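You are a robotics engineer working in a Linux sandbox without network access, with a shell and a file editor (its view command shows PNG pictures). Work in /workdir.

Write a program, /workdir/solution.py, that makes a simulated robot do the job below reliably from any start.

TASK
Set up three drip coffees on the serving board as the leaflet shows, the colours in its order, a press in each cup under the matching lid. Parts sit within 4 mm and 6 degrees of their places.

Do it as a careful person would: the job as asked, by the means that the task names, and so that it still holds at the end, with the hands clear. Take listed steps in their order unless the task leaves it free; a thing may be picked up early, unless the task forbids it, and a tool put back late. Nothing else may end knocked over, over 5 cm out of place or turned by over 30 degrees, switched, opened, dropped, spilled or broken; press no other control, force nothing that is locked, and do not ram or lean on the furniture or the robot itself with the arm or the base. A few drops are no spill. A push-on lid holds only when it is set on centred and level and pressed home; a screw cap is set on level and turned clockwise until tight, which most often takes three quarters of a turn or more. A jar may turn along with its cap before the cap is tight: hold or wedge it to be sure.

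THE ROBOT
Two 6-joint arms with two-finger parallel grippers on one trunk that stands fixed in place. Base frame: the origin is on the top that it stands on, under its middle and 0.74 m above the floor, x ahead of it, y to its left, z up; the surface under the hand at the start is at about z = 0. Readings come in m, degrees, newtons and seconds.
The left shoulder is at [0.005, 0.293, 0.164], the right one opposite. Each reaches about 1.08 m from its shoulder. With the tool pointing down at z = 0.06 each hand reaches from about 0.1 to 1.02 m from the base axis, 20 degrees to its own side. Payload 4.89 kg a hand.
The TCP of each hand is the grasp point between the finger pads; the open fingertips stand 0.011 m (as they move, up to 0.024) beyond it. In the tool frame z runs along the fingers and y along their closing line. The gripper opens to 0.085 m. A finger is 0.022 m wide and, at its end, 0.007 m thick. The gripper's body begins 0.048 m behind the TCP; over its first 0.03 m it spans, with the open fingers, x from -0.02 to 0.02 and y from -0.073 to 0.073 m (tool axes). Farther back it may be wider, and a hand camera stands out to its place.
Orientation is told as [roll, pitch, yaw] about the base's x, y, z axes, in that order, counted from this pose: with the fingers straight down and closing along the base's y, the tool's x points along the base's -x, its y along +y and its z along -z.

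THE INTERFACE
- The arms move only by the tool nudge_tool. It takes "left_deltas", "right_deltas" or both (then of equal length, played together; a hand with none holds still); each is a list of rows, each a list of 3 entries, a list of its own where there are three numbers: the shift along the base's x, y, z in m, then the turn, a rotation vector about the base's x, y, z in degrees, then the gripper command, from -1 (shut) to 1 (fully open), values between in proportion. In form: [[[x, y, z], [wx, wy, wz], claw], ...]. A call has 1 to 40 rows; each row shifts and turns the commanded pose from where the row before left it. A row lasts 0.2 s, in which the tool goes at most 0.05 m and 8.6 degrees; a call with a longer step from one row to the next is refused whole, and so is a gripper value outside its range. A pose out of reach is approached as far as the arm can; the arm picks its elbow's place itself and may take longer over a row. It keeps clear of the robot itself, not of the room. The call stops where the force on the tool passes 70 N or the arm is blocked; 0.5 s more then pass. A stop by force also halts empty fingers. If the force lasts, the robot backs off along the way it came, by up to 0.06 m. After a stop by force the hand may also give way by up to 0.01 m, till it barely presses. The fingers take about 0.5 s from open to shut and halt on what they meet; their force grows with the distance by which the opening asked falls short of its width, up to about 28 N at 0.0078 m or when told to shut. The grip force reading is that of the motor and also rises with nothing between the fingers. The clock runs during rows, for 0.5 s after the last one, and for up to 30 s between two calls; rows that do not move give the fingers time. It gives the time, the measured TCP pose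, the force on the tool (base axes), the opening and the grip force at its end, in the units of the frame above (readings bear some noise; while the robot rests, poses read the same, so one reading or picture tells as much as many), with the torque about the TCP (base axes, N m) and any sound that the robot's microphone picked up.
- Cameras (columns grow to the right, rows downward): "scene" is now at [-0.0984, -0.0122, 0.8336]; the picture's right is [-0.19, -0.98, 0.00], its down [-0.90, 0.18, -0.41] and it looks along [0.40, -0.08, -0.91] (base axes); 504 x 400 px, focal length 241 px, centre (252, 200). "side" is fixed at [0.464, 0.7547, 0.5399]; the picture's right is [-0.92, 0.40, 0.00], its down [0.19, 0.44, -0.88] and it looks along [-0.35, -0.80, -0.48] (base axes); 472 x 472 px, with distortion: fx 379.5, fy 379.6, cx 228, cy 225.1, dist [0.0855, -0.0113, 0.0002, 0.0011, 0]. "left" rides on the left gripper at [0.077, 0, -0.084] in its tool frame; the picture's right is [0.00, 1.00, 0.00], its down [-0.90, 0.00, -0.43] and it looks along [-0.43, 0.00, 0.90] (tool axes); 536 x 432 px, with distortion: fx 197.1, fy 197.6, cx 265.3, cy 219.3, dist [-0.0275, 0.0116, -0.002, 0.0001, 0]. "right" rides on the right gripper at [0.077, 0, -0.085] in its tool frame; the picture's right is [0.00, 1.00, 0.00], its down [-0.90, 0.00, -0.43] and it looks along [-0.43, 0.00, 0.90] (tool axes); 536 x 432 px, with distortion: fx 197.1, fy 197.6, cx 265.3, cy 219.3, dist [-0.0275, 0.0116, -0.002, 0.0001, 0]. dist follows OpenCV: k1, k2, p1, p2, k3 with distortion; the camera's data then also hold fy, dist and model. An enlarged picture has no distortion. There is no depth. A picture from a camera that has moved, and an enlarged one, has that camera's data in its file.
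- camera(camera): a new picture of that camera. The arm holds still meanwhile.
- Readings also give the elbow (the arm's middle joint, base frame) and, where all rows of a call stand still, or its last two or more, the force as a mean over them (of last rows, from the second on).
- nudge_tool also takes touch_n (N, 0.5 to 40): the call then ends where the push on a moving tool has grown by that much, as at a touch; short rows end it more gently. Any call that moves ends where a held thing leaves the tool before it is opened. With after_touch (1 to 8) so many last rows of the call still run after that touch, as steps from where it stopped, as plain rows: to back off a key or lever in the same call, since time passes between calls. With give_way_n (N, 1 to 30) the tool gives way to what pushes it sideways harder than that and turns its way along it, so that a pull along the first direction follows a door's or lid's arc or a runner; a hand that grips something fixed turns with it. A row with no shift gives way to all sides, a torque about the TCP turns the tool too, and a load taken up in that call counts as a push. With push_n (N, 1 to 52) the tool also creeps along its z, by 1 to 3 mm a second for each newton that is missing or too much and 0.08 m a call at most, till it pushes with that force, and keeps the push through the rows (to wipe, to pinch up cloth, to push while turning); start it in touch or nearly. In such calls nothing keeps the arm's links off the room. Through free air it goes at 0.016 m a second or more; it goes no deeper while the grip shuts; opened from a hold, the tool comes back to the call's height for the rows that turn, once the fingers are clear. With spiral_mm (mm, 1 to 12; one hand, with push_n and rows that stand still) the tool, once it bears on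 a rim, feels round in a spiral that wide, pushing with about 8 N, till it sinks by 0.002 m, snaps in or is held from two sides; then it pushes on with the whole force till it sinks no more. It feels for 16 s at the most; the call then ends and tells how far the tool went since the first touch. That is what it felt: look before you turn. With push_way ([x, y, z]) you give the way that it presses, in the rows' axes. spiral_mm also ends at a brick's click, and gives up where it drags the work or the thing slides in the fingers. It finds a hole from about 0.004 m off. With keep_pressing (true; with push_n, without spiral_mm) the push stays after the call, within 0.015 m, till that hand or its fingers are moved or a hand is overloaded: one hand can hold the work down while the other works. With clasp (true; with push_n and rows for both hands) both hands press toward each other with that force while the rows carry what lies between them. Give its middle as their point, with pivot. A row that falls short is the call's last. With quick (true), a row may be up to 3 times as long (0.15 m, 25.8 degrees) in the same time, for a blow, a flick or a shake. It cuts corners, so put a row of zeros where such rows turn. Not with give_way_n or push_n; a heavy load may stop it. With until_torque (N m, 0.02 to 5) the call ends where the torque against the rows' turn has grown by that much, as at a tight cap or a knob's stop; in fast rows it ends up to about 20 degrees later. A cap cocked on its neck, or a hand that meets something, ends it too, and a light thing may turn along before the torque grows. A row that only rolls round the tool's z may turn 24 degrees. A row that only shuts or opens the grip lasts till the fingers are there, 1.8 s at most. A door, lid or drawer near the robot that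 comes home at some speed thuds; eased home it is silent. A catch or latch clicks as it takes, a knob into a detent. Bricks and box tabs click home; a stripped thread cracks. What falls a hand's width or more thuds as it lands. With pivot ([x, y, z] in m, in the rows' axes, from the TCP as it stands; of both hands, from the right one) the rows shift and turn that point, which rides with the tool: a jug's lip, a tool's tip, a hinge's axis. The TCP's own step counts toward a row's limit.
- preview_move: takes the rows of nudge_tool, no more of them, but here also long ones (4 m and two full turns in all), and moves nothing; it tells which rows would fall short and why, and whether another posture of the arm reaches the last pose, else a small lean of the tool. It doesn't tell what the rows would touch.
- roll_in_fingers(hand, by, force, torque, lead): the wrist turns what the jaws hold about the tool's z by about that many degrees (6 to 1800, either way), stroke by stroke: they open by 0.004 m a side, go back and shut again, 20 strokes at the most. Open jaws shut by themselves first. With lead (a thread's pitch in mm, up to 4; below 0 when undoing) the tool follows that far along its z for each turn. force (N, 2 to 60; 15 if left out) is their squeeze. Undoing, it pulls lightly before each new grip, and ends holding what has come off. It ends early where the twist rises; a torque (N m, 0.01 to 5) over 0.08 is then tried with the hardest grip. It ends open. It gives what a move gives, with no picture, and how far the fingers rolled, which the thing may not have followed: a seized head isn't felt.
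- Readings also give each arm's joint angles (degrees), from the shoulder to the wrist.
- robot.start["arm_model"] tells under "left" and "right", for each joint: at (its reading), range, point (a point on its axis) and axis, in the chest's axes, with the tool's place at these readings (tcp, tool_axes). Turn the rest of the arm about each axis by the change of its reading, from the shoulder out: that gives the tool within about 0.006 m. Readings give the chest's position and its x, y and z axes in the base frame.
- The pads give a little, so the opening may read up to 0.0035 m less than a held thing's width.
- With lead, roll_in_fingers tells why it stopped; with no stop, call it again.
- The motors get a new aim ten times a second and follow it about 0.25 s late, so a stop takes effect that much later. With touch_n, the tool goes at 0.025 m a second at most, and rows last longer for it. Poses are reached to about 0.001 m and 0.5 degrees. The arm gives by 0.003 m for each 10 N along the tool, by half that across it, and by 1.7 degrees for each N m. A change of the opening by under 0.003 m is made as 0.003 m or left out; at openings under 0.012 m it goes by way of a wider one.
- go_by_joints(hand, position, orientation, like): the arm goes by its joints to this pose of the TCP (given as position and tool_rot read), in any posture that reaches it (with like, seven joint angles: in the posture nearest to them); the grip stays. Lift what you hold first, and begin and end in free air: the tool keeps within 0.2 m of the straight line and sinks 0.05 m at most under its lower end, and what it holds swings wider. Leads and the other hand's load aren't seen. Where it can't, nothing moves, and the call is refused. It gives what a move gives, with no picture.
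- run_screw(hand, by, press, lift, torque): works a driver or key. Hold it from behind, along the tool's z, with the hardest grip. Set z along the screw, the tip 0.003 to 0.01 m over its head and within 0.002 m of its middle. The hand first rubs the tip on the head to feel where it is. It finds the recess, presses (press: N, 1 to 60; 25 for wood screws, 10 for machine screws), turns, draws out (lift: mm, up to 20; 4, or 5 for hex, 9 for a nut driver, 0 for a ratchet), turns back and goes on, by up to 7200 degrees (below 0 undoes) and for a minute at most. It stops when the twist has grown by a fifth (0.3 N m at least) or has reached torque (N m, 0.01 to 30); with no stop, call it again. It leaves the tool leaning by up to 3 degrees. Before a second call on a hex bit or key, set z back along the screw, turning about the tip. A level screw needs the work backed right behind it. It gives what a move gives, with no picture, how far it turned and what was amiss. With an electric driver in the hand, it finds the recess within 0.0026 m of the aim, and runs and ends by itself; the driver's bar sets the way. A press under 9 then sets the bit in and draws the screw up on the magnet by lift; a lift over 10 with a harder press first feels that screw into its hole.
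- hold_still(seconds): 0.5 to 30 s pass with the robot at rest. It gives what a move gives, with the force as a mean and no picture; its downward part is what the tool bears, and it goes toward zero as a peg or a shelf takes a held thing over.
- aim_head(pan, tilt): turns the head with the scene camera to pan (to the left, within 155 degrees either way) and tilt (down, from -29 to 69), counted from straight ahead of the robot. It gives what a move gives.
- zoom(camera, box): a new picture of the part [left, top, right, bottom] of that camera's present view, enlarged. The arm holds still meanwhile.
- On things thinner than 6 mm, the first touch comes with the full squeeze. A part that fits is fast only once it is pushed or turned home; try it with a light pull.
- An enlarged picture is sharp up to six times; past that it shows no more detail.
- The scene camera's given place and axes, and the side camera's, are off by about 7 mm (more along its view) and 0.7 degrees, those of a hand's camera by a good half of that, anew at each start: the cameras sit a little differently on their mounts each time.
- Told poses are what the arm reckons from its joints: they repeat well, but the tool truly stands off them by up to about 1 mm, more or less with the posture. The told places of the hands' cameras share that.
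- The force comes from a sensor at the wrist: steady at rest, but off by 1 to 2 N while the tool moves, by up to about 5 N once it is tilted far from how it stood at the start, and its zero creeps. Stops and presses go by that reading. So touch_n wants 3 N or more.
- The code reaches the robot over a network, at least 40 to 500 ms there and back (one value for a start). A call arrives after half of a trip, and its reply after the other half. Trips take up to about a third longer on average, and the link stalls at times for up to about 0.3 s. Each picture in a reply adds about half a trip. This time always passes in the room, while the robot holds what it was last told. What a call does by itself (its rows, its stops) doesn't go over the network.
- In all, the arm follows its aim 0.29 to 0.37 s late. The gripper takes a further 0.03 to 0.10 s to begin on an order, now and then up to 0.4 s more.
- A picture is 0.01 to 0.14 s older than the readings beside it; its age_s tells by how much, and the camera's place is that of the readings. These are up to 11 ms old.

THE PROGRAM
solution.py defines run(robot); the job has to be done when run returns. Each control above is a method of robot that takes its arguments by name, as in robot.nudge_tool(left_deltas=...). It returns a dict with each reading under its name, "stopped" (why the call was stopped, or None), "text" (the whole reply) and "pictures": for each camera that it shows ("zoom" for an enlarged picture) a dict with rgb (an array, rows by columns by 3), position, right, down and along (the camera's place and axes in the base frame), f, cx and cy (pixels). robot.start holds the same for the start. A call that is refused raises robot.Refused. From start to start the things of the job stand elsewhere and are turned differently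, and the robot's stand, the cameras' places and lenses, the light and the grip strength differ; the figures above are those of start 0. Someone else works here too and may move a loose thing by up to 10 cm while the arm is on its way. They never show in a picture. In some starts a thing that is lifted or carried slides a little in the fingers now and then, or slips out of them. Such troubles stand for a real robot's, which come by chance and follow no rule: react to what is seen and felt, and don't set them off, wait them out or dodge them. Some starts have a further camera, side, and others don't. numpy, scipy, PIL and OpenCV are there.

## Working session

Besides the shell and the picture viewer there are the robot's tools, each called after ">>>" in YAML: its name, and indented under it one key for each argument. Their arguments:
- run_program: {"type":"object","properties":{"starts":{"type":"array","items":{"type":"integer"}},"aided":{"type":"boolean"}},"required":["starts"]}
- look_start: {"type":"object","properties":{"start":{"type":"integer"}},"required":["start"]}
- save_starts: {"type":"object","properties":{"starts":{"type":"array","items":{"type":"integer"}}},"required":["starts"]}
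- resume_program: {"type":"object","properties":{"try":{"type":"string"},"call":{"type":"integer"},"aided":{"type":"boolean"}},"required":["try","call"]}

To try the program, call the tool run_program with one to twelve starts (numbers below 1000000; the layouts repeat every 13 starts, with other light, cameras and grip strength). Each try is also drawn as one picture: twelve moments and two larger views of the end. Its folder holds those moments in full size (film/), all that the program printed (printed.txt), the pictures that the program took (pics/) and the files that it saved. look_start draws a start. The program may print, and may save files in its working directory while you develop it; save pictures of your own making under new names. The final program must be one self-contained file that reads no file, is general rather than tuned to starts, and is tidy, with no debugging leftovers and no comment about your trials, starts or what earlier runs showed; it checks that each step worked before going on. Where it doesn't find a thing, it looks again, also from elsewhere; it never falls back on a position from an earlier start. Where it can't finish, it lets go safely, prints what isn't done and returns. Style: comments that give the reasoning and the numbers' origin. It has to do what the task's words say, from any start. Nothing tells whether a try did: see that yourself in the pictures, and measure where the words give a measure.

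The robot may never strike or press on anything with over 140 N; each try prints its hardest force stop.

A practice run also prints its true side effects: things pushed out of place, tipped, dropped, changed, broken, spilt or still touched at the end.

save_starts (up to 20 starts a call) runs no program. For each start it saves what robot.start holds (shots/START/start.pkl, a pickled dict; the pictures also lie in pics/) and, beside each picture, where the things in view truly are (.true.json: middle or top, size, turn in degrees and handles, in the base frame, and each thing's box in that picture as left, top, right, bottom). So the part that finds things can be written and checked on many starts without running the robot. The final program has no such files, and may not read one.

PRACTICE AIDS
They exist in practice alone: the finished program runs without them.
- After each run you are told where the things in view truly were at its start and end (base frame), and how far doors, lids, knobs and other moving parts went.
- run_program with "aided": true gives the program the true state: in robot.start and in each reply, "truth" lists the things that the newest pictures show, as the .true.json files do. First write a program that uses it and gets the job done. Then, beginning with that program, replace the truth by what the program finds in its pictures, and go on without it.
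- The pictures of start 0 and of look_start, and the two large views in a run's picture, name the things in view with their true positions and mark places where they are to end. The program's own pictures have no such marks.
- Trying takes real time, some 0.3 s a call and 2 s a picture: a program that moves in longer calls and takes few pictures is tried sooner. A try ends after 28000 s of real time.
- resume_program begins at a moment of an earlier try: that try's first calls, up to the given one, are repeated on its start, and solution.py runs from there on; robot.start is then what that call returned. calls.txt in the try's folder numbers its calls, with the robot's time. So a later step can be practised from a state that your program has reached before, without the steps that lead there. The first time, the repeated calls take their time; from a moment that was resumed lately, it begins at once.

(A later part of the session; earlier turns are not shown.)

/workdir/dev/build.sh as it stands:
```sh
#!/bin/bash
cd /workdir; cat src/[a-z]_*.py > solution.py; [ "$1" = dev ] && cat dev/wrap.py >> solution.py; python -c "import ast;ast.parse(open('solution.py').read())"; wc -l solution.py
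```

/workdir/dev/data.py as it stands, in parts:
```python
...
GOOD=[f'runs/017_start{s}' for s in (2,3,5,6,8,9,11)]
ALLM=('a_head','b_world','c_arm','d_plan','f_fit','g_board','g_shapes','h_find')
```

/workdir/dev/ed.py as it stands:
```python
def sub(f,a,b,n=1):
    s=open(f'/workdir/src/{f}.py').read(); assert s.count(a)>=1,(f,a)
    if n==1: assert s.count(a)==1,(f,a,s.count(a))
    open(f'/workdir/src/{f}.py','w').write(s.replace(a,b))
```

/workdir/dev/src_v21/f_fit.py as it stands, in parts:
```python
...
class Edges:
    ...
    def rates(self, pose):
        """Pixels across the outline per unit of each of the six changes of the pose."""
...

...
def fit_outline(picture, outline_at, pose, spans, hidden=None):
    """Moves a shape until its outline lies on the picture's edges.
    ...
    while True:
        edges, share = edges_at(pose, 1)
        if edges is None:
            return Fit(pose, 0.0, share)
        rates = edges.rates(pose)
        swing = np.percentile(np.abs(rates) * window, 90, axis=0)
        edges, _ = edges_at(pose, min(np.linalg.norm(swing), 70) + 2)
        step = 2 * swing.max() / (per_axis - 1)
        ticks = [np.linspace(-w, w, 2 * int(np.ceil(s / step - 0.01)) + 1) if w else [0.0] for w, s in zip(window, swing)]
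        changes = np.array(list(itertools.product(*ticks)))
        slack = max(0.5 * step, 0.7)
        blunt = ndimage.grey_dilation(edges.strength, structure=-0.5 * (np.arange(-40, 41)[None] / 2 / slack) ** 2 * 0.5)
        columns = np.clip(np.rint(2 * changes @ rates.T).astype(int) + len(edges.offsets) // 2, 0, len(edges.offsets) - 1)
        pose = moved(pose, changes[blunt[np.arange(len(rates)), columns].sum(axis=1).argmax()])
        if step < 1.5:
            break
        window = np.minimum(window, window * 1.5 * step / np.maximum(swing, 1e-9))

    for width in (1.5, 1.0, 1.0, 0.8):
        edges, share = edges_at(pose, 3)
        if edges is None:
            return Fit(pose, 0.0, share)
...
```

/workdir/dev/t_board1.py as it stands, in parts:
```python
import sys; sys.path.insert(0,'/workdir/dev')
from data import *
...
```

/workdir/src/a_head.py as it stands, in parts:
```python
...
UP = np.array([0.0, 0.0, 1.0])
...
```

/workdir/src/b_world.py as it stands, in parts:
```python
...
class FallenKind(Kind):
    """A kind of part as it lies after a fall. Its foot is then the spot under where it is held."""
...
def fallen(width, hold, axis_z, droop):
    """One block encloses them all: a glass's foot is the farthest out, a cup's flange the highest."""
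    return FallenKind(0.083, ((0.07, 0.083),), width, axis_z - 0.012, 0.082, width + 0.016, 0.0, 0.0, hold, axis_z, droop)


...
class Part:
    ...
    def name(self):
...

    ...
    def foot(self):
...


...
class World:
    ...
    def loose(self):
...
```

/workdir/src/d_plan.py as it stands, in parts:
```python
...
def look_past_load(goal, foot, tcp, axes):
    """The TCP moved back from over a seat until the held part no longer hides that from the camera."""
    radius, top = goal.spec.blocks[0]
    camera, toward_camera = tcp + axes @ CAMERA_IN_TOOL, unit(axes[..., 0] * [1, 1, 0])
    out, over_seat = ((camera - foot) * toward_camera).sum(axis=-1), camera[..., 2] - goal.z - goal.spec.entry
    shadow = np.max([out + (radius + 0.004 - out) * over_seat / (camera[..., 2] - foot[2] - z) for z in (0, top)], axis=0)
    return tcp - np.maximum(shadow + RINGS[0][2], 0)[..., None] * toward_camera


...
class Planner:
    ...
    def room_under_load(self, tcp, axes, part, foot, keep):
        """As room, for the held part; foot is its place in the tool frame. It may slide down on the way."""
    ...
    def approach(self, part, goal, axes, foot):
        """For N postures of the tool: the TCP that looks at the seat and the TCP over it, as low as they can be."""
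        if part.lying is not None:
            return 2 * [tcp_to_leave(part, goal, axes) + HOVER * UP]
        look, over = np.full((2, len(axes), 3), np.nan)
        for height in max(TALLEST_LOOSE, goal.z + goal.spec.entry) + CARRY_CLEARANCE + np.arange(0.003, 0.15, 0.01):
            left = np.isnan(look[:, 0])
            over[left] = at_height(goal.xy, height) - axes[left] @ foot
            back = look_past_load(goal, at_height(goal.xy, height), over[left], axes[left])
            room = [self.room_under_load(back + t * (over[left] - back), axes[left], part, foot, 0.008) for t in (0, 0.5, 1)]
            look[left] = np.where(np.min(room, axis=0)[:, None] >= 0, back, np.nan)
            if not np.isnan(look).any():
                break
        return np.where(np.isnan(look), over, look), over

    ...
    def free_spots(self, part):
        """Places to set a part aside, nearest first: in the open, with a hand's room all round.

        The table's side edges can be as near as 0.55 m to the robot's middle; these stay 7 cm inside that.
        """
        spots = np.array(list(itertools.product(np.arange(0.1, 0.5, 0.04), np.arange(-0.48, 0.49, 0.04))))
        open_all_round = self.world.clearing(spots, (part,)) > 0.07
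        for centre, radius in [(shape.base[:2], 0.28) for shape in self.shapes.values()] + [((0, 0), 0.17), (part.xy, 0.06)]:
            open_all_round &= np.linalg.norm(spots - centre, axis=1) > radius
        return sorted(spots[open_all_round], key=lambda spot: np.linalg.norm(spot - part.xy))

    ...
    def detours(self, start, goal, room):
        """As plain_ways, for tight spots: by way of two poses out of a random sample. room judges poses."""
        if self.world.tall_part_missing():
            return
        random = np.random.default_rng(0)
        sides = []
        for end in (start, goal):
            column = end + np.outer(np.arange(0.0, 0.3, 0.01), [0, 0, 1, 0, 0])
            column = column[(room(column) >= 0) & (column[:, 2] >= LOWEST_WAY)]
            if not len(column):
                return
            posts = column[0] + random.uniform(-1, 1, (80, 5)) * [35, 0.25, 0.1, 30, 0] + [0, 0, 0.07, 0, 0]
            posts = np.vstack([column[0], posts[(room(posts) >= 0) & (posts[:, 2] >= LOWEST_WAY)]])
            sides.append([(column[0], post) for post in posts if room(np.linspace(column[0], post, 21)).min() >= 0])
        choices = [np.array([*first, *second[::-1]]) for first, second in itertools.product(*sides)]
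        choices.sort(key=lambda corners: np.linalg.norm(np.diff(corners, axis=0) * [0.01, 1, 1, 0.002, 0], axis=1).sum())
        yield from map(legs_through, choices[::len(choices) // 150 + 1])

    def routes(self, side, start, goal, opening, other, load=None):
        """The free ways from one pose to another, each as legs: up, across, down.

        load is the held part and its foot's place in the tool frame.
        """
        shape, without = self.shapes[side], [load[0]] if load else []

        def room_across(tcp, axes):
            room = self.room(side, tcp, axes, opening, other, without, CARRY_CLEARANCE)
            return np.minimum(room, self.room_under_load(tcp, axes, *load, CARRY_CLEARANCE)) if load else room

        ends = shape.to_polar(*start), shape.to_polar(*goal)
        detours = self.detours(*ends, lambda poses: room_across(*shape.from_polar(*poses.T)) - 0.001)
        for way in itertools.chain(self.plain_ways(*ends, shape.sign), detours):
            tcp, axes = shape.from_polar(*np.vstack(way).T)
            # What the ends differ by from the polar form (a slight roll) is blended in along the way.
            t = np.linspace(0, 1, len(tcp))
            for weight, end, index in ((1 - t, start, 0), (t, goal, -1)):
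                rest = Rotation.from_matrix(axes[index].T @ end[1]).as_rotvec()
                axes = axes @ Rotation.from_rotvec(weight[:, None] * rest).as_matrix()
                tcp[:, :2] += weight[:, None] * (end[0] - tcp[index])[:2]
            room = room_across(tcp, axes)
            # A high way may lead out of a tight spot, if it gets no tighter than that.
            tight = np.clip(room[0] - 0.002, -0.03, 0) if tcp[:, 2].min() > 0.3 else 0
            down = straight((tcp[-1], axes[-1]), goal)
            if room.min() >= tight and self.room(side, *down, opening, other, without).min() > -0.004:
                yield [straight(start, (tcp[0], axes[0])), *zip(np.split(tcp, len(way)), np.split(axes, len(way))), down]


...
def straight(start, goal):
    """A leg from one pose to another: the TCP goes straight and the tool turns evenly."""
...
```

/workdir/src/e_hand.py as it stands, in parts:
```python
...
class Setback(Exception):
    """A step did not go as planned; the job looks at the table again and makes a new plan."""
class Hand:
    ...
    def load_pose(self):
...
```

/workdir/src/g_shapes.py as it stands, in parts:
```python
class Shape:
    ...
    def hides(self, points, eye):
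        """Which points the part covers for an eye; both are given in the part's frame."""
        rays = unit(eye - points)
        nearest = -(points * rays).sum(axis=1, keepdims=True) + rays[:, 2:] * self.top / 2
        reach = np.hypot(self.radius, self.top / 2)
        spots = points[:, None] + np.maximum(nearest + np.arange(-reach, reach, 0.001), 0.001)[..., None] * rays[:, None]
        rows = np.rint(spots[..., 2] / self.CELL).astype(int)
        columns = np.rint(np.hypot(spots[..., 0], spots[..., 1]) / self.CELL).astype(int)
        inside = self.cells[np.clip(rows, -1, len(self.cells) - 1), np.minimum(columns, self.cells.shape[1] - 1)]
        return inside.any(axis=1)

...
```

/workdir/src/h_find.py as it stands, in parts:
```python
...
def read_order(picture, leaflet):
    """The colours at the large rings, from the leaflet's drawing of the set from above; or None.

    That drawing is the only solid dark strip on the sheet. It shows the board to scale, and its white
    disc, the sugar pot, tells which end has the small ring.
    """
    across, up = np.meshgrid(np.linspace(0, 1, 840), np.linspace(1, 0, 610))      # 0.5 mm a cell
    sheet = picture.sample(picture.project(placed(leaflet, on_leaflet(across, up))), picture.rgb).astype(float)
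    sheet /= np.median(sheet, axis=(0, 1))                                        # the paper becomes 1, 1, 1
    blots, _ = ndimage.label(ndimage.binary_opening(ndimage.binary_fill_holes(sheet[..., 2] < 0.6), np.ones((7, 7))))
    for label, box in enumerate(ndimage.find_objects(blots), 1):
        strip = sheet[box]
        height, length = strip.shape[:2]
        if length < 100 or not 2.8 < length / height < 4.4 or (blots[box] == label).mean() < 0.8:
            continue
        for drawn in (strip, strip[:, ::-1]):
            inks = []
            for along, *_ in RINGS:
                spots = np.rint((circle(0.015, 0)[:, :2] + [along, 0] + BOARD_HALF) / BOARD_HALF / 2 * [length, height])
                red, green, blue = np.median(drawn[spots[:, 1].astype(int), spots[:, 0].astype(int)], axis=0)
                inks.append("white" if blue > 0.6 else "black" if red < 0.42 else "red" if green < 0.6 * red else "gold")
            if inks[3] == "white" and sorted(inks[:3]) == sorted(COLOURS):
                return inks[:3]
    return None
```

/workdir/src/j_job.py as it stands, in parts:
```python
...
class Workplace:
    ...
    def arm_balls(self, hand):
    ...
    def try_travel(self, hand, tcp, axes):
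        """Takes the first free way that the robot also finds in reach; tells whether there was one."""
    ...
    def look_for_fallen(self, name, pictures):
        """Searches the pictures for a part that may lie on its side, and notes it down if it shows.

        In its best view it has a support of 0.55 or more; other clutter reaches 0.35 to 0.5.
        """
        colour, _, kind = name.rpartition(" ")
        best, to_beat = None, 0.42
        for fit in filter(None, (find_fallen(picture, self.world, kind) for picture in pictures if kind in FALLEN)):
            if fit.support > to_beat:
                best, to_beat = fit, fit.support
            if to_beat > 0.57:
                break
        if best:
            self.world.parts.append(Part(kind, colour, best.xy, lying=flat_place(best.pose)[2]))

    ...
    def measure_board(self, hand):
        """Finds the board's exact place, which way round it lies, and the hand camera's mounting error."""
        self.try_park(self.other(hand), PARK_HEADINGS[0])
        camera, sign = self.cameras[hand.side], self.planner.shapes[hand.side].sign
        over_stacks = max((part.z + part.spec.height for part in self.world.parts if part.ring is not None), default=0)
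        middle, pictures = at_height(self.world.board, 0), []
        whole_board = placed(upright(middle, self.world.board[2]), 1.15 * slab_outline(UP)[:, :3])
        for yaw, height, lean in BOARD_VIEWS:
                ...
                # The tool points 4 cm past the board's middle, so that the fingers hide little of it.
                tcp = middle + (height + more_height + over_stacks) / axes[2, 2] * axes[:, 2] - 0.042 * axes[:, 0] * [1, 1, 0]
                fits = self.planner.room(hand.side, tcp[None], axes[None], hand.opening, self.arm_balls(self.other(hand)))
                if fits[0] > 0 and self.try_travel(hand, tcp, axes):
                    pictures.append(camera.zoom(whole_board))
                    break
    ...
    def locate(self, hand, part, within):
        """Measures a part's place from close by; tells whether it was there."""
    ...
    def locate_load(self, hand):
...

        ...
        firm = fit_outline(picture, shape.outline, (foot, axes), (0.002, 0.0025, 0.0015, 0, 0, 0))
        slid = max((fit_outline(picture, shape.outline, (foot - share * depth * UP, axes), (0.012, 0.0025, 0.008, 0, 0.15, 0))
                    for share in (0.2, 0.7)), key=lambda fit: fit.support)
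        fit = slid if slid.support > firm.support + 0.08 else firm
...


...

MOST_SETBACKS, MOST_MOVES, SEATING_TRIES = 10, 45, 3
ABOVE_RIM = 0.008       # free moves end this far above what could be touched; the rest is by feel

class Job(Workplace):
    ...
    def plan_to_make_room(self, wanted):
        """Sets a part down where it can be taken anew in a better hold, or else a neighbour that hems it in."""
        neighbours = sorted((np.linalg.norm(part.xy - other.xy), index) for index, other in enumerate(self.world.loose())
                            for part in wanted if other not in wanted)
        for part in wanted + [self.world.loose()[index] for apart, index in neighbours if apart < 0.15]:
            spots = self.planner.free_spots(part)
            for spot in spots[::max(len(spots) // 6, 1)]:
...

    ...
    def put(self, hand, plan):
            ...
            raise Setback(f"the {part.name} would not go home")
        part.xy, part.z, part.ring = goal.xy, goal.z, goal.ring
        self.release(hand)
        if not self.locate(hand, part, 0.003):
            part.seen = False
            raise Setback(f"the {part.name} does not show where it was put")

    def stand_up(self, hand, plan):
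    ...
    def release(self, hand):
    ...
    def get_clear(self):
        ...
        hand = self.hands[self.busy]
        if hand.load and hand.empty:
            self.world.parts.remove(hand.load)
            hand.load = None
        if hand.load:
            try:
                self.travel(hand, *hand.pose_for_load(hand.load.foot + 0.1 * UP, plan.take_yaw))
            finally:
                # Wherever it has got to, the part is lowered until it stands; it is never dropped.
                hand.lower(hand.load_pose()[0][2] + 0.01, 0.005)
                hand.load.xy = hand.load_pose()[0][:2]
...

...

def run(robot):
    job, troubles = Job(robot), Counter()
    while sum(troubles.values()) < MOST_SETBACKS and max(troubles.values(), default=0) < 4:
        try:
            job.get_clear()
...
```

```bash
cd /workdir && python - <<'E'
import sys; sys.path.insert(0,'/workdir/dev')
from ed import sub
sub('j_job','''        part.xy, part.z, part.ring = goal.xy, goal.z, goal.ring
        self.release(hand)
        if not self.locate(hand, part, 0.003):
            part.seen = False
            raise Setback(f"the {part.name} does not show where it was put")
''','''        if not self.leave_at(hand, goal):
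            raise Setback(f"the {part.name} does not show where it was put")

    def leave_at(self, hand, goal):
        """Lets go of the load; tells whether it then shows at its goal."""
        part = hand.load
        part.xy, part.z, part.ring = goal.xy, goal.z, goal.ring
        self.release(hand)
        part.seen = self.locate(hand, part, 0.003)
        return part.seen
''')
sub('j_job','''        if hand.load and hand.empty:
            self.world.parts.remove(hand.load)
            hand.load = None
        if hand.load:
''','''        if hand.load and hand.empty:
            # What slips out right over its seat mostly drops into it; anything else has to be found again.
            if plan and plan.goal.ring is not None and np.linalg.norm(hand.load_pose()[0][:2] - plan.goal.xy) < 0.01:
                self.leave_at(hand, plan.goal)
            else:
                self.world.parts.remove(hand.load)
                hand.load = None
        elif hand.load:
''')
sub('j_job','''        In its best view it has a support of 0.55 or more; other clutter reaches 0.35 to 0.5.
        """
        colour, _, kind = name.rpartition(" ")
        best, to_beat = None, 0.42
''','''        In its best view it has a support of 0.55 or more; other clutter reaches 0.35 to 0.5. A doubtful
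        find is worth a closer look, unless the part is more likely to be in its seat.
        """
        colour, _, kind = name.rpartition(" ")
        best, to_beat = None, 0.55 if any(part.name == name and not part.seen for part in self.world.parts) else 0.42
''')
sub('b_world','''    return FallenKind(0.083, ((0.07, 0.083),), width, axis_z - 0.012, 0.082, width + 0.016, 0.0, 0.0, hold, axis_z, droop)
''','''    return FallenKind(height=0.083, blocks=((0.07, 0.083),), width=width, tip_z=axis_z - 0.012, open_to_take=0.082,
                      open_to_leave=width + 0.016, seat_z=0.0, entry=0.0, hold=hold, axis_z=axis_z, droop=droop)
''')
sub('d_plan','''    shadow = np.max([out + (radius + 0.004 - out) * over_seat / (camera[..., 2] - foot[2] - z) for z in (0, top)], axis=0)
''','''    shadow = np.max([out + (radius + 0.004 - out) * over_seat / (camera[..., 2] - foot[2] - z)
                     for z in (0, top)], axis=0)
''')
sub('d_plan','''            room = [self.room_under_load(back + t * (over[left] - back), axes[left], part, foot, 0.008) for t in (0, 0.5, 1)]
''','''            room = [self.room_under_load(tcp, axes[left], part, foot, 0.008)
                    for tcp in (back, (back + over[left]) / 2, over[left])]
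''')
sub('d_plan','''        for centre, radius in [(shape.base[:2], 0.28) for shape in self.shapes.values()] + [((0, 0), 0.17), (part.xy, 0.06)]:
''','''        # An arm cannot work close to its own base or to the mast; the part's present spot is no gain.
        shunned = [(shape.base[:2], 0.28) for shape in self.shapes.values()] + [((0, 0), 0.17), (part.xy, 0.06)]
        for centre, radius in shunned:
''')
sub('d_plan','''        choices.sort(key=lambda corners: np.linalg.norm(np.diff(corners, axis=0) * [0.01, 1, 1, 0.002, 0], axis=1).sum())
''','''        in_metres = [0.01, 1, 1, 0.002, 0]      # about how far a degree of heading or twist moves the gripper
        choices.sort(key=lambda corners: np.linalg.norm(np.diff(corners, axis=0) * in_metres, axis=1).sum())
''')
sub('d_plan','''                yield [straight(start, (tcp[0], axes[0])), *zip(np.split(tcp, len(way)), np.split(axes, len(way))), down]
''','''                across = zip(np.split(tcp, len(way)), np.split(axes, len(way)))
                yield [straight(start, (tcp[0], axes[0])), *across, down]
''')
sub('f_fit','''        ticks = [np.linspace(-w, w, 2 * int(np.ceil(s / step - 0.01)) + 1) if w else [0.0] for w, s in zip(window, swing)]
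''','''        ticks = [np.linspace(-w, w, 2 * int(np.ceil(s / step - 0.01)) + 1) if w else [0.0]
                 for w, s in zip(window, swing)]
''')
sub('f_fit','''        blunt = ndimage.grey_dilation(edges.strength, structure=-0.5 * (np.arange(-40, 41)[None] / 2 / slack) ** 2 * 0.5)
        columns = np.clip(np.rint(2 * changes @ rates.T).astype(int) + len(edges.offsets) // 2, 0, len(edges.offsets) - 1)
''','''        # The edges are widened to the grid's step, so that none falls between two of its points.
        blunt = ndimage.grey_dilation(edges.strength, structure=-0.25 * (np.arange(-40, 41)[None] / 2 / slack) ** 2)
        last = len(edges.offsets) - 1
        columns = np.clip(np.rint(2 * changes @ rates.T).astype(int) + last // 2, 0, last)
''')
sub('g_shapes','''        spots = points[:, None] + np.maximum(nearest + np.arange(-reach, reach, 0.001), 0.001)[..., None] * rays[:, None]
''','''        steps = np.maximum(nearest + np.arange(-reach, reach, 0.001), 0.001)
        spots = points[:, None] + steps[..., None] * rays[:, None]
''')
sub('h_find','''                inks.append("white" if blue > 0.6 else "black" if red < 0.42 else "red" if green < 0.6 * red else "gold")
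''','''                inks.append("white" if blue > 0.6 else "black" if red < 0.42
                            else "red" if green < 0.6 * red else "gold")
''')
sub('j_job','''                tcp = middle + (height + more_height + over_stacks) / axes[2, 2] * axes[:, 2] - 0.042 * axes[:, 0] * [1, 1, 0]
                fits = self.planner.room(hand.side, tcp[None], axes[None], hand.opening, self.arm_balls(self.other(hand)))
                if fits[0] > 0 and self.try_travel(hand, tcp, axes):
''','''                target = middle - 0.042 * axes[:, 0] * [1, 1, 0]
                tcp = target + (height + more_height + over_stacks) / axes[2, 2] * axes[:, 2]
                room = self.planner.room(hand.side, tcp[None], axes[None], hand.opening, other_arm)
                if room[0] > 0 and self.try_travel(hand, tcp, axes):
''')
sub('j_job','''        camera, sign = self.cameras[hand.side], self.planner.shapes[hand.side].sign
''','''        other_arm = self.arm_balls(self.other(hand))
        camera, sign = self.cameras[hand.side], self.planner.shapes[hand.side].sign
''')
sub('j_job','''        slid = max((fit_outline(picture, shape.outline, (foot - share * depth * UP, axes), (0.012, 0.0025, 0.008, 0, 0.15, 0))
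''','''        in_plane = 0.012, 0.0025, 0.008, 0, 0.15, 0
        slid = max((fit_outline(picture, shape.outline, (foot - share * depth * UP, axes), in_plane)
''')
sub('j_job','''        neighbours = sorted((np.linalg.norm(part.xy - other.xy), index) for index, other in enumerate(self.world.loose())
                            for part in wanted if other not in wanted)
        for part in wanted + [self.world.loose()[index] for apart, index in neighbours if apart < 0.15]:
''','''        apart = {other: min(np.linalg.norm(part.xy - other.xy) for part in wanted)
                 for other in self.world.loose() if other not in wanted}
        for part in wanted + [other for other in sorted(apart, key=apart.get) if apart[other] < 0.15]:
''')
sub('j_job','''MOST_SETBACKS, MOST_MOVES, SEATING_TRIES = 10, 45, 3
''','''MOST_SETBACKS, MOST_MOVES, SEATING_TRIES = 10, 45, 3      # the job itself takes 13 moves
''')
sub('j_job','''def run(robot):
    job, troubles = Job(robot), Counter()
''','''def run(robot):
    """Works on after each setback, until the same one has come up four times or there are too many."""
    job, troubles = Job(robot), Counter()
''')
s=open('src/e_hand.py').read().rstrip('\n')+'\n'; open('src/e_hand.py','w').write(s)
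E
dev/build.sh; awk 'length>120{print FILENAME":"FNR":"$0}' src/*.py; sed -n '/def get_clear/,/def inspect/p' src/j_job.py
```

```text
1872 solution.py
    def get_clear(self):
        """After a setback: puts back what is held and lifts the hand away."""
        plan, self.plan = self.plan, None
        if plan:
            self.planner.failures[plan.part.name, plan.side, plan.take_lean] += 1
        hand = self.hands[self.busy]
        if hand.load and hand.empty:
            # What slips out right over its seat mostly drops into it; anything else has to be found again.
            if plan and plan.goal.ring is not None and np.linalg.norm(hand.load_pose()[0][:2] - plan.goal.xy) < 0.01:
                self.leave_at(hand, plan.goal)
            else:
                self.world.parts.remove(hand.load)
                hand.load = None
        elif hand.load:
            try:
                self.travel(hand, *hand.pose_for_load(hand.load.foot + 0.1 * UP, plan.take_yaw))
            finally:
                # Wherever it has got to, the part is lowered until it stands; it is never dropped.
                hand.lower(hand.load_pose()[0][2] + 0.01, 0.005)
                hand.load.xy = hand.load_pose()[0][:2]
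                self.release(hand)

    def inspect(self):
```

```bash
cd /workdir && ls && ls dev && wc -l solution.py src/*.py && cat dev/build.sh
```

```text
dev
pics
runs
shots
solution.py
src
start0
view
aided_job.py
build.sh
cand.pkl
collect.py
data.py
ed.py
exp_base.py
exp_shoulder.py
exp_shoulder2.py
fall.pkl
layouts.py
mock.py
mont.py
mounts.pkl
overview.py
plan_test.py
probe_an.py
q1.py
rep.py
src_v21
standup.py
t_bl.py
t_board.py
t_board1.py
t_bscore.py
t_calib.py
t_cand.py
t_cand2.py
t_cover.py
t_cut.py
t_cut2.py
t_cut3.py
t_fall.py
t_false.py
t_find.py
t_find2.py
t_fold.py
t_held.py
t_held2.py
t_hover.py
t_leaf.py
t_loc.py
t_mount.py
t_ord.py
t_over.py
t_pot.py
t_prof.py
t_prof2.py
t_shape.py
t_shape_try.py
t_slip.py
t_table.py
t_target.py
topple.py
wrap.py
  1872 solution.py
    48 src/a_head.py
   162 src/b_world.py
   132 src/c_arm.py
   275 src/d_plan.py
   150 src/e_hand.py
   202 src/f_fit.py
    64 src/g_board.py
    85 src/g_shapes.py
   205 src/h_find.py
    40 src/i_camera.py
   509 src/j_job.py
  3744 total
#!/bin/bash
cd /workdir; cat src/[a-z]_*.py > solution.py; [ "$1" = dev ] && cat dev/wrap.py >> solution.py; python -c "import ast;ast.parse(open('solution.py').read())"; wc -l solution.py
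```

```bash
cd /workdir && cat src/j_job.py
```

```text
# ---------------------------------------------------------------------------------------------
# Keeping track of the table
# ---------------------------------------------------------------------------------------------

# Right outlines have a support of 0.4 (glass) to 0.9 in close pictures; wrong ones stay under 0.3.
GOOD_SUPPORT = 0.35
FALLEN_SUPPORT = 0.3      # a glass on its side has little more than its milk to show
# The table is searched in patches that overlap by a part's width: (x range, y range).
PATCHES = tuple(itertools.product(((-0.06, 0.32), (0.24, 0.64)), ((-0.74, -0.2), (-0.28, 0.28), (0.2, 0.74))))
HEAD_AIMS = ((0.0, 62.0), (12.0, 58.0), (-12.0, 66.0))      # one for each survey, in turn
# The arms' bases hide patches from the head. From these headings the folded arms see all the table.
SEARCH_POSTS = (("left", 40.0), ("right", 40.0), ("left", 100.0), ("left", -20.0), ("left", -80.0),
                ("right", 100.0), ("right", -20.0), ("right", -80.0))
# Views of the board that tell a camera's shift from its tilt: (yaw counted outward, height, lean).
BOARD_VIEWS = ((60.0, 0.16, 0.0), (-20.0, 0.27, 15.0), (-110.0, 0.16, 0.0))


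class Workplace:
    """The robot and what it knows of the table: getting about, and looking."""

    def __init__(self, robot):
        self.world = World()
        self.order = None     # the colour for each large ring
        self.hands = {side: Hand(robot, side) for side in SIDES}
        self.planner = Planner(self.world, {side: ArmShape(side, robot.start["arm_model"][side]) for side in SIDES})
        self.cameras = {side: Camera(robot, side, self.robot_balls, hand) for side, hand in self.hands.items()}
        self.head = Camera(robot, "scene", self.robot_balls)
        self.head_aims = itertools.cycle(HEAD_AIMS)
        self.board_measured = False

    def arm_balls(self, hand):
        tcp, axes = hand.pose()
        return self.planner.shapes[hand.side].body(tcp[None], axes[None], hand.width).balls()

    def robot_balls(self):
        """What may come between a camera and the table; the mast's upper part never does."""
        return np.vstack([MAST[MAST[:, 2] < 0.35]] + [self.arm_balls(hand)[0] for hand in self.hands.values()])

    def other(self, hand):
        return self.hands["right" if hand.side == "left" else "left"]

    def routes(self, hand, start, goal, load=None):
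        opening = max(hand.opening, hand.width)
        return self.planner.routes(hand.side, start, goal, opening, self.arm_balls(self.other(hand)), load)

    def try_travel(self, hand, tcp, axes):
        """Takes the first free way that the robot also finds in reach; tells whether there was one."""
        load = (hand.load, hand.grip[0]) if hand.load else None
        for legs in itertools.islice(self.routes(hand, hand.aim, (tcp, axes), load), 0, 40, 3):
            if hand.can_follow(legs):
                hand.follow(legs)
                return True
        return False

    def travel(self, hand, tcp, axes):
        """As try_travel, but the other arm makes way if need be."""
        if not self.try_travel(hand, tcp, axes):
            idle = self.other(hand)
            headings = [heading for heading in PARK_HEADINGS if heading != idle.parked_at]
            if not any(self.try_park(idle, heading) and self.try_travel(hand, tcp, axes) for heading in headings):
                raise Setback(f"there is no free way for the {hand.side} hand")

    def try_park(self, hand, heading):
        if hand.parked_at != heading:
            tcp, axes = self.planner.parked(hand.side, heading)
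            if self.try_travel(hand, tcp[0], axes[0]):
                hand.parked_at = heading
        return hand.parked_at == heading

    def park_both(self):
        """One arm may be in the other's way, or a stack in the way of a shoulder, hence the turns."""
        for heading in PARK_HEADINGS:
            for hand in 2 * list(self.hands.values()):
                if hand.parked_at not in PARK_HEADINGS[:PARK_HEADINGS.index(heading)]:
                    self.try_park(hand, heading)

    def survey(self):
        """Finds everything afresh: with the head camera, and with the hands' where that is not enough."""
        self.park_both()
        self.world.parts = [part for part in self.world.parts if part.ring is not None]
        self.head.aim(*next(self.head_aims))
        self.look_for_board_and_leaflet(self.head)
        pictures = self.look_for_parts(self.head)
        for side, heading in SEARCH_POSTS:
            if self.world.board is not None and self.order and not self.world.missing():
                break
            hand = self.hands[side]
            self.try_park(self.other(hand), PARK_HEADINGS[0])
            if self.try_park(hand, heading):
                if self.world.board is None or not self.order:
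                    self.look_for_board_and_leaflet(self.cameras[side])
                pictures += self.look_for_parts(self.cameras[side])
        if self.world.board is None or not self.order:
            raise Setback("the board is not to be found" if self.order else "the leaflet cannot be read")
        for name in self.world.missing().elements():
            self.look_for_fallen(name, pictures)
        # A part that did not show in its place and has turned up on the table is loose again.
        for part in [part for part in self.world.parts if not part.seen]:
            if part.name not in self.world.missing():
                self.world.parts.remove(part)
            part.seen = True
        if not self.board_measured:
            for hand in self.hands.values():
                self.measure_board(hand)
            self.board_measured = True

    def look_for_board_and_leaflet(self, camera):
        picture = camera.zoom()
        board = None if self.board_measured else find_board(picture, self.world)
        if board is not None and (self.world.board is None or np.linalg.norm(board[:2] - self.world.board[:2]) > 0.03):
            self.world.board = board
        leaflet = None if self.order else find_leaflet(picture)
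        if leaflet is not None:
            self.world.leaflet = flat_place(leaflet)
            close = camera.zoom(placed(leaflet, on_leaflet([-0.1, -0.1, 1.1, 1.1], [-0.1, 1.1, 1.1, -0.1])))
            self.order = read_order(close, leaflet)

    def look_for_parts(self, camera):
        outlook, pictures = camera.outlook(), []
        for x_range, y_range in PATCHES:
            spots = np.array(list(itertools.product(np.linspace(*x_range, 8), np.linspace(*y_range, 10), (0.0, 0.05))))
            in_view = outlook.looks_down_on(spots) & outlook.shows(spots)
            if in_view.mean() > 0.2:
                pictures.append(camera.zoom(spots[in_view]))
                self.take_note(pictures[-1])
        return pictures

    def look_for_fallen(self, name, pictures):
        """Searches the pictures for a part that may lie on its side, and notes it down if it shows.

        In its best view it has a support of 0.55 or more; other clutter reaches 0.35 to 0.5. A doubtful
        find is worth a closer look, unless the part is more likely to be in its seat.
        """
        colour, _, kind = name.rpartition(" ")
        best, to_beat = None, 0.55 if any(part.name == name and not part.seen for part in self.world.parts) else 0.42
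        for fit in filter(None, (find_fallen(picture, self.world, kind) for picture in pictures if kind in FALLEN)):
            if fit.support > to_beat:
                best, to_beat = fit, fit.support
            if to_beat > 0.57:
                break
        if best:
            self.world.parts.append(Part(kind, colour, best.xy, lying=flat_place(best.pose)[2]))

    def take_note(self, picture):
        """Brings the list of parts up to date with a picture; gives the parts that it showed."""
        shown = []
        for found in find_parts(picture, self.world):
            # Two parts' middles are at least 51 mm apart, so a find within 35 mm is the same thing.
            there = [part for part in self.world.loose() if np.linalg.norm(part.xy - found.xy) < 0.035]
            known = next((part for part in there if part.name == found.name), None)
            if known:
                if found.doubt < 2 * known.doubt:
                    known.xy, known.doubt = found.xy, found.doubt
                shown.append(known)
            elif all(found.doubt < 2 * part.doubt for part in there):
                self.world.parts = [part for part in self.world.parts if part not in there] + [found]
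                shown.append(found)
        # One too many of a sort means that one was moved: the one whose spot now shows empty.
        for part in self.world.loose():
            surplus = self.world.names()[part.name] > THE_SET[part.name]
            if surplus and part not in shown and picture.shows(cylinder(part.foot, 0.03, 0.05)).all():
                self.world.parts.remove(part)
        return shown

    def measure_board(self, hand):
        """Finds the board's exact place, which way round it lies, and the hand camera's mounting error."""
        self.try_park(self.other(hand), PARK_HEADINGS[0])
        other_arm = self.arm_balls(self.other(hand))
        camera, sign = self.cameras[hand.side], self.planner.shapes[hand.side].sign
        over_stacks = max((part.z + part.spec.height for part in self.world.parts if part.ring is not None), default=0)
        middle, pictures = at_height(self.world.board, 0), []
        whole_board = placed(upright(middle, self.world.board[2]), 1.15 * slab_outline(UP)[:, :3])
        for yaw, height, lean in BOARD_VIEWS:
            for more_yaw, more_height in itertools.product((0, 25, -25, 50, -50), (0.0, 0.06)):
                axes = tool_axes(sign * (yaw + more_yaw), lean)
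                # The tool points 4 cm past the board's middle, so that the fingers hide little of it.
                target = middle - 0.042 * axes[:, 0] * [1, 1, 0]
                tcp = target + (height + more_height + over_stacks) / axes[2, 2] * axes[:, 2]
                room = self.planner.room(hand.side, tcp[None], axes[None], hand.opening, other_arm)
                if room[0] > 0 and self.try_travel(hand, tcp, axes):
                    pictures.append(camera.zoom(whole_board))
                    break
        if len(pictures) < 2:
            raise Setback(f"the {hand.side} hand cannot get a view of the board")
        # The right way round has a support of 0.8 to 0.9, the wrong one of 0.4 to 0.65.
        fits = []
        for half_turn in (0, 180):
            for picture in pictures:
                picture.place(np.zeros(6))
            fits.append(fit_mount(pictures, self.world.board + [0, 0, half_turn], self.world))
        mount, board, support = max(fits, key=lambda fit: fit[2])
        if support < 0.6:
            raise Setback(f"the board does not show clearly to the {hand.side} hand")
        camera.mount, camera.error_per_metre, self.world.board = mount, 0.006, board
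        for part in self.world.parts:
            if part.ring is not None:
                part.xy = self.world.ring_xy(part.ring)

    def fit_part(self, picture, part, within):
        """The part's outline fitted near where it should be, past whatever stands in front of it."""
        beside_it = [p for p in self.world.parts if np.linalg.norm(p.xy - part.xy) < 0.02]
        cups_round_it = [p for p in beside_it if p.kind == "cup" and part.kind == "press"]

        def hidden(points):
            covered = self.world.covers(points, picture.position, beside_it)
            for cup in cups_round_it:
                covered |= SHAPES["cup"].hides(points - cup.foot, picture.position - cup.foot)
            return covered

        if part.lying is not None:
            spans = within, within, 0, 0, 0, 0.15
            return fit_outline(picture, fallen_outline(part.kind), upright(part.foot, part.lying), spans, hidden)
        return fit_outline(picture, SHAPES[part.kind].outline, upright(part.foot), (within, within, 0, 0, 0, 0), hidden)

    def locate(self, hand, part, within):
        """Measures a part's place from close by; tells whether it was there."""
        picture = self.cameras[hand.side].zoom(cylinder(part.foot, part.spec.blocks[0][0] + 0.02, part.spec.height))
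        fit = self.fit_part(picture, part, within)
        least = GOOD_SUPPORT if part.lying is None else FALLEN_SUPPORT
        there = fit.support > least and np.linalg.norm(fit.xy - part.xy) < 1.5 * within
        if there:
            part.xy = fit.xy
        return there

    def locate_seat(self, hand, goal):
        """Measures the middle of what a part goes into: a ring, or the glass or cup in that ring."""
        holders = [part for part in self.world.stack(goal.ring) if part.kind in ("glass", "cup")]
        if holders:
            return holders[-1].xy if self.locate(hand, holders[-1], 0.005) else None
        picture = self.cameras[hand.side].zoom(cylinder(at_height(goal.xy, 0), 0.06, RING_Z))
        fit = fit_board(picture, self.world.board, 0.005, self.world)
        return placed(fit.pose, np.array([RINGS[goal.ring][0], 0, 0]))[:2] if fit.support > GOOD_SUPPORT else None

    def locate_load(self, hand):
        """Measures how the part sits in the fingers; tells whether it shows there.

        Between the pads it can only slide and tilt in their plane. So much freedom also lets a wrong
        edge in, and so a slide counts only where it fits clearly better than none.
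        """
        shape, depth, (foot, axes) = SHAPES[hand.load.kind], hand.load.spec.depth, hand.load_pose()
        picture = self.cameras[hand.side].zoom(cylinder(foot - depth * UP, shape.radius + 0.012, shape.top + depth))
        firm = fit_outline(picture, shape.outline, (foot, axes), (0.002, 0.0025, 0.0015, 0, 0, 0))
        in_plane = 0.012, 0.0025, 0.008, 0, 0.15, 0
        slid = max((fit_outline(picture, shape.outline, (foot - share * depth * UP, axes), in_plane)
                    for share in (0.2, 0.7)), key=lambda fit: fit.support)
        fit = slid if slid.support > firm.support + 0.08 else firm
        if fit.support > GOOD_SUPPORT:
            hand.note_load_pose(fit.pose)
        return fit.support > GOOD_SUPPORT


# ---------------------------------------------------------------------------------------------
# The job
# ---------------------------------------------------------------------------------------------

MOST_SETBACKS, MOST_MOVES, SEATING_TRIES = 10, 45, 3      # the job itself takes 13 moves
ABOVE_RIM = 0.008       # free moves end this far above what could be touched; the rest is by feel


class Job(Workplace):
    def __init__(self, robot):
        super().__init__(robot)
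        self.busy = SIDES[0]
        self.plan = None      # the one that is being carried out
        self.moves = 0

    def open_places(self):
        """The empty places of the leaflet's steps, in its order; each as the part that will stand there."""
        places = []
        for kind, spec in KINDS.items():
            for ring in (3,) if kind == "pot" else range(3):
                if not any(part.kind == kind for part in self.world.stack(ring)):
                    colour = self.order[ring] if kind in ("cup", "lid") else ""
                    places.append(Part(kind, colour, self.world.ring_xy(ring), spec.seat_z, ring))
        return places

    def best_plan(self, part, goal):
        parks = {side: sorted(PARK_HEADINGS, key=lambda heading: heading != hand.parked_at)
                 for side, hand in self.hands.items()}
        return self.planner.best_plan(part, goal, parks, self.busy)

    def next_plan(self):
        """The easiest move of the present step; what goes first leaves more room for the rest."""
        fallen_parts = [part for part in self.world.parts if part.lying is not None]
        if fallen_parts:
            return self.plan_to_make_room(fallen_parts)
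        places = self.open_places()
        moves = [(part, goal) for goal in places if goal.kind == places[0].kind
                 for part in self.world.loose() if part.name == goal.name]
        if not moves:
            raise Setback(f"no {places[0].name} is to be found")
        plans = []
        for part, goal in sorted(moves, key=lambda move: np.linalg.norm(move[0].xy - move[1].xy)):
            plans += filter(None, [self.best_plan(part, goal)])
            if plans and plans[-1].cost < 1.0:
                break
        if plans:
            return min(plans, key=lambda plan: plan.cost)
        return self.plan_to_make_room(list(dict.fromkeys(part for part, _ in moves)))

    def plan_to_make_room(self, wanted):
        """Sets a part down where it can be taken anew in a better hold, or else a neighbour that hems it in."""
        apart = {other: min(np.linalg.norm(part.xy - other.xy) for part in wanted)
                 for other in self.world.loose() if other not in wanted}
        for part in wanted + [other for other in sorted(apart, key=apart.get) if apart[other] < 0.15]:
            spots = self.planner.free_spots(part)
            for spot in spots[::max(len(spots) // 6, 1)]:
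                plan = self.best_plan(part, Part(part.kind, part.colour, spot))
                if plan:
                    return plan
        raise Setback(f"neither hand can get at the {wanted[0].name}")

    def look_pose(self, hand, goal, yaw):
        """Where the camera sees the seat beside the held part, and from where the part can go straight over it."""
        _, axes = hand.pose_for_load(goal.foot, yaw)
        look, _ = self.planner.approach(hand.load, goal, axes[None], hand.grip[0])
        return look[0], axes

    def take(self, hand, plan):
        """Picks the part up. Tells False if it had been moved or had less room than was thought."""
        part, spec = plan.part, plan.part.spec
        axes = tool_axes(plan.take_yaw, plan.take_lean)
        offset = grasp_offset(spec, axes)
        hand.opening = spec.open_to_take
        self.travel(hand, part.foot + offset + HOVER * UP, axes)
        if not self.still_there(hand, part):
            return False
        if self.planner.room_to_take(hand.side, part, axes[None], self.arm_balls(self.other(hand)))[0] < 0:
            return False
        rise = spec.depth + ABOVE_RIM
        hand.go(part.foot + offset + rise * UP)
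        if not self.locate(hand, part, 0.006):
            hand.go(part.foot + offset + HOVER * UP)
            if self.still_there(hand, part):
                raise Setback(f"the {part.name} does not show clearly from close by")
            return False
        hand.go(part.foot + offset + rise * UP)
        hand.settle()
        if hand.lower(rise, 0.005):
            raise Setback(f"a finger met something on the way down to the {part.name}")
        hand.set_opening(spec.open_to_hold)
        if not hand.holds(part):
            hand.set_opening(spec.open_to_take)
            raise Setback(f"the fingers missed the {part.name}")
        hand.load = part
        hand.note_load_pose(upright(part.foot, plan.take_yaw))
        hand.go(hand.aim[0] + 0.03 * UP, step=0.015)
        return True

    def still_there(self, hand, part):
        """Looks at a part and its surroundings, as far as someone may have moved it."""
        picture = self.cameras[hand.side].zoom(cylinder(part.foot, 0.15, 0.05))
        shown = self.take_note(picture)
        if part.lying is None and part in shown:
            return True
        if part.lying is not None and part in self.world.parts:
            fit = self.fit_part(picture, part, 0.03)
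            if fit.support > FALLEN_SUPPORT:
                planned, part.xy, part.lying = part.lying, fit.xy, flat_place(fit.pose)[2]
                return abs(wrap(part.lying - planned)) < 7      # the closing fingers turn it by that much
        if part in self.world.parts:
            self.world.parts.remove(part)
        if part.name in self.world.missing():
            raise Setback(f"the {part.name} is no longer where it was")
        return False

    def lower_load(self, hand, goal, yaw):
        """Brings the load over its goal and down by feel; tells whether it went all the way home.

        On a rim it stops a whole entry too high, which is 6 mm at the least.
        """
        spec = goal.spec
        over = hand.pose_for_load(at_height(goal.xy, hand.load_pose()[0][2]), yaw)
        near = hand.pose_for_load(goal.foot + (spec.entry + ABOVE_RIM) * UP, yaw)
        hand.follow([straight(hand.aim, over), straight(over, near)])
        hand.settle()
        for _ in range(2):      # a mere graze of the rim also ends a descent
            hand.lower(hand.load_pose()[0][2] - goal.z + 0.008, 0.003)
            self.check_hold(hand)
            too_high, limit = hand.load_pose()[0][2] - goal.z, np.clip(0.4 * spec.entry, 0.003, 0.008)
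            if too_high < limit:
                break
        return abs(too_high) < limit

    def check_hold(self, hand):
        if not hand.holds(hand.load):
            raise Setback(f"the {hand.load.name} slipped out of the fingers")

    def put(self, hand, plan):
        part, goal = plan.part, plan.goal
        for _ in range(SEATING_TRIES):
            self.travel(hand, *self.look_pose(hand, goal, plan.leave_yaw))
            self.check_hold(hand)
            if goal.ring is not None:
                seat = self.locate_seat(hand, goal)
                if seat is None:
                    self.board_measured = False
                    raise Setback(f"the seat for the {part.name} does not show where it was")
                goal.xy = seat
            if not self.locate_load(hand):
                raise Setback(f"the {part.name} sits badly in the fingers")
            if self.lower_load(hand, goal, plan.leave_yaw):
                break
            hand.go(hand.aim[0] + (goal.spec.entry + ABOVE_RIM) * UP, step=0.015)
        else:
            raise Setback(f"the {part.name} would not go home")
        if not self.leave_at(hand, goal):
            raise Setback(f"the {part.name} does not show where it was put")

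    def leave_at(self, hand, goal):
        """Lets go of the load; tells whether it then shows at its goal."""
        part = hand.load
        part.xy, part.z, part.ring = goal.xy, goal.z, goal.ring
        self.release(hand)
        part.seen = self.locate(hand, part, 0.003)
        return part.seen

    def stand_up(self, hand, plan):
        """Sets a fallen part down after a quarter turn. It then leans only by its droop, and settles on its foot."""
        part, axes = plan.part, tool_axes(plan.leave_yaw, plan.leave_lean)
        down = tcp_to_leave(part, plan.goal, axes)
        self.travel(hand, down + HOVER * UP, axes)
        self.check_hold(hand)
        hand.go(down + 2 * ABOVE_RIM * UP)
        hand.lower(2 * ABOVE_RIM + 0.004, 0.003)
        self.release(hand)
        part.xy, part.lying, part.doubt = plan.goal.xy, None, 0.02

    def release(self, hand):
        spec, hand.load = hand.load.spec, None
        hand.set_opening(spec.open_to_leave)
        hand.go(hand.aim[0] + (spec.depth + 0.025) * UP, step=0.02)

    def carry_out(self, plan):
        hand, self.plan, self.busy = self.hands[plan.side], plan, plan.side
        if not self.try_park(self.other(hand), plan.park):
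            self.park_both()
            if not self.try_park(self.other(hand), plan.park):
                raise Setback("the other arm cannot get out of the way")
        if self.take(hand, plan):
            (self.put if plan.part.lying is None else self.stand_up)(hand, plan)
        self.plan = None

    def get_clear(self):
        """After a setback: puts back what is held and lifts the hand away."""
        plan, self.plan = self.plan, None
        if plan:
            self.planner.failures[plan.part.name, plan.side, plan.take_lean] += 1
        hand = self.hands[self.busy]
        if hand.load and hand.empty:
            # What slips out right over its seat mostly drops into it; anything else has to be found again.
            if plan and plan.goal.ring is not None and np.linalg.norm(hand.load_pose()[0][:2] - plan.goal.xy) < 0.01:
                self.leave_at(hand, plan.goal)
            else:
                self.world.parts.remove(hand.load)
                hand.load = None
        elif hand.load:
            try:
                self.travel(hand, *hand.pose_for_load(hand.load.foot + 0.1 * UP, plan.take_yaw))
            finally:
                # Wherever it has got to, the part is lowered until it stands; it is never dropped.
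                hand.lower(hand.load_pose()[0][2] + 0.01, 0.005)
                hand.load.xy = hand.load_pose()[0][:2]
                self.release(hand)

    def inspect(self):
        """A last look from the head, with the arms away: is each stack's top where it belongs?"""
        self.park_both()
        picture = self.head.zoom(cylinder(at_height(self.world.board, 0), BOARD_HALF[0] + 0.03, 0.18))
        tops = [self.world.stack(ring)[-1] for ring in range(len(RINGS))]
        for part in tops:
            part.seen = self.fit_part(picture, part, 0.025).support > GOOD_SUPPORT
        if self.world.missing():
            raise Setback(f"not to be seen in its place: {', '.join(self.world.missing())}")

    def work(self):
        self.survey()
        while self.open_places():
            self.moves += 1
            if self.moves > MOST_MOVES:
                raise Setback("too many moves have come to nothing")
            self.carry_out(self.next_plan())
        self.inspect()


def run(robot):
    """Works on after each setback, until the same one has come up four times or there are too many."""
    job, troubles = Job(robot), Counter()
    while sum(troubles.values()) < MOST_SETBACKS and max(troubles.values(), default=0) < 4:
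        try:
            job.get_clear()
            job.work()
            print("Done: three drip coffees and the sugar pot stand on the board.")
            return
        except (Setback, robot.Refused) as trouble:
            print(f"Setback: {trouble}.")
            troubles[str(trouble)] += 1
    for step in (job.get_clear, job.park_both):
        try:
            step()
        except (Setback, robot.Refused) as trouble:
            print(f"Setback: {trouble}.")
    if job.order and job.world.board is not None:
        left = [goal.name for goal in job.open_places()] + [part.name for part in job.world.parts if not part.seen]
        print(f"Not done: {', '.join(left) or 'the last check'}.")
    else:
        print("Not done: nothing has been set up.")
```

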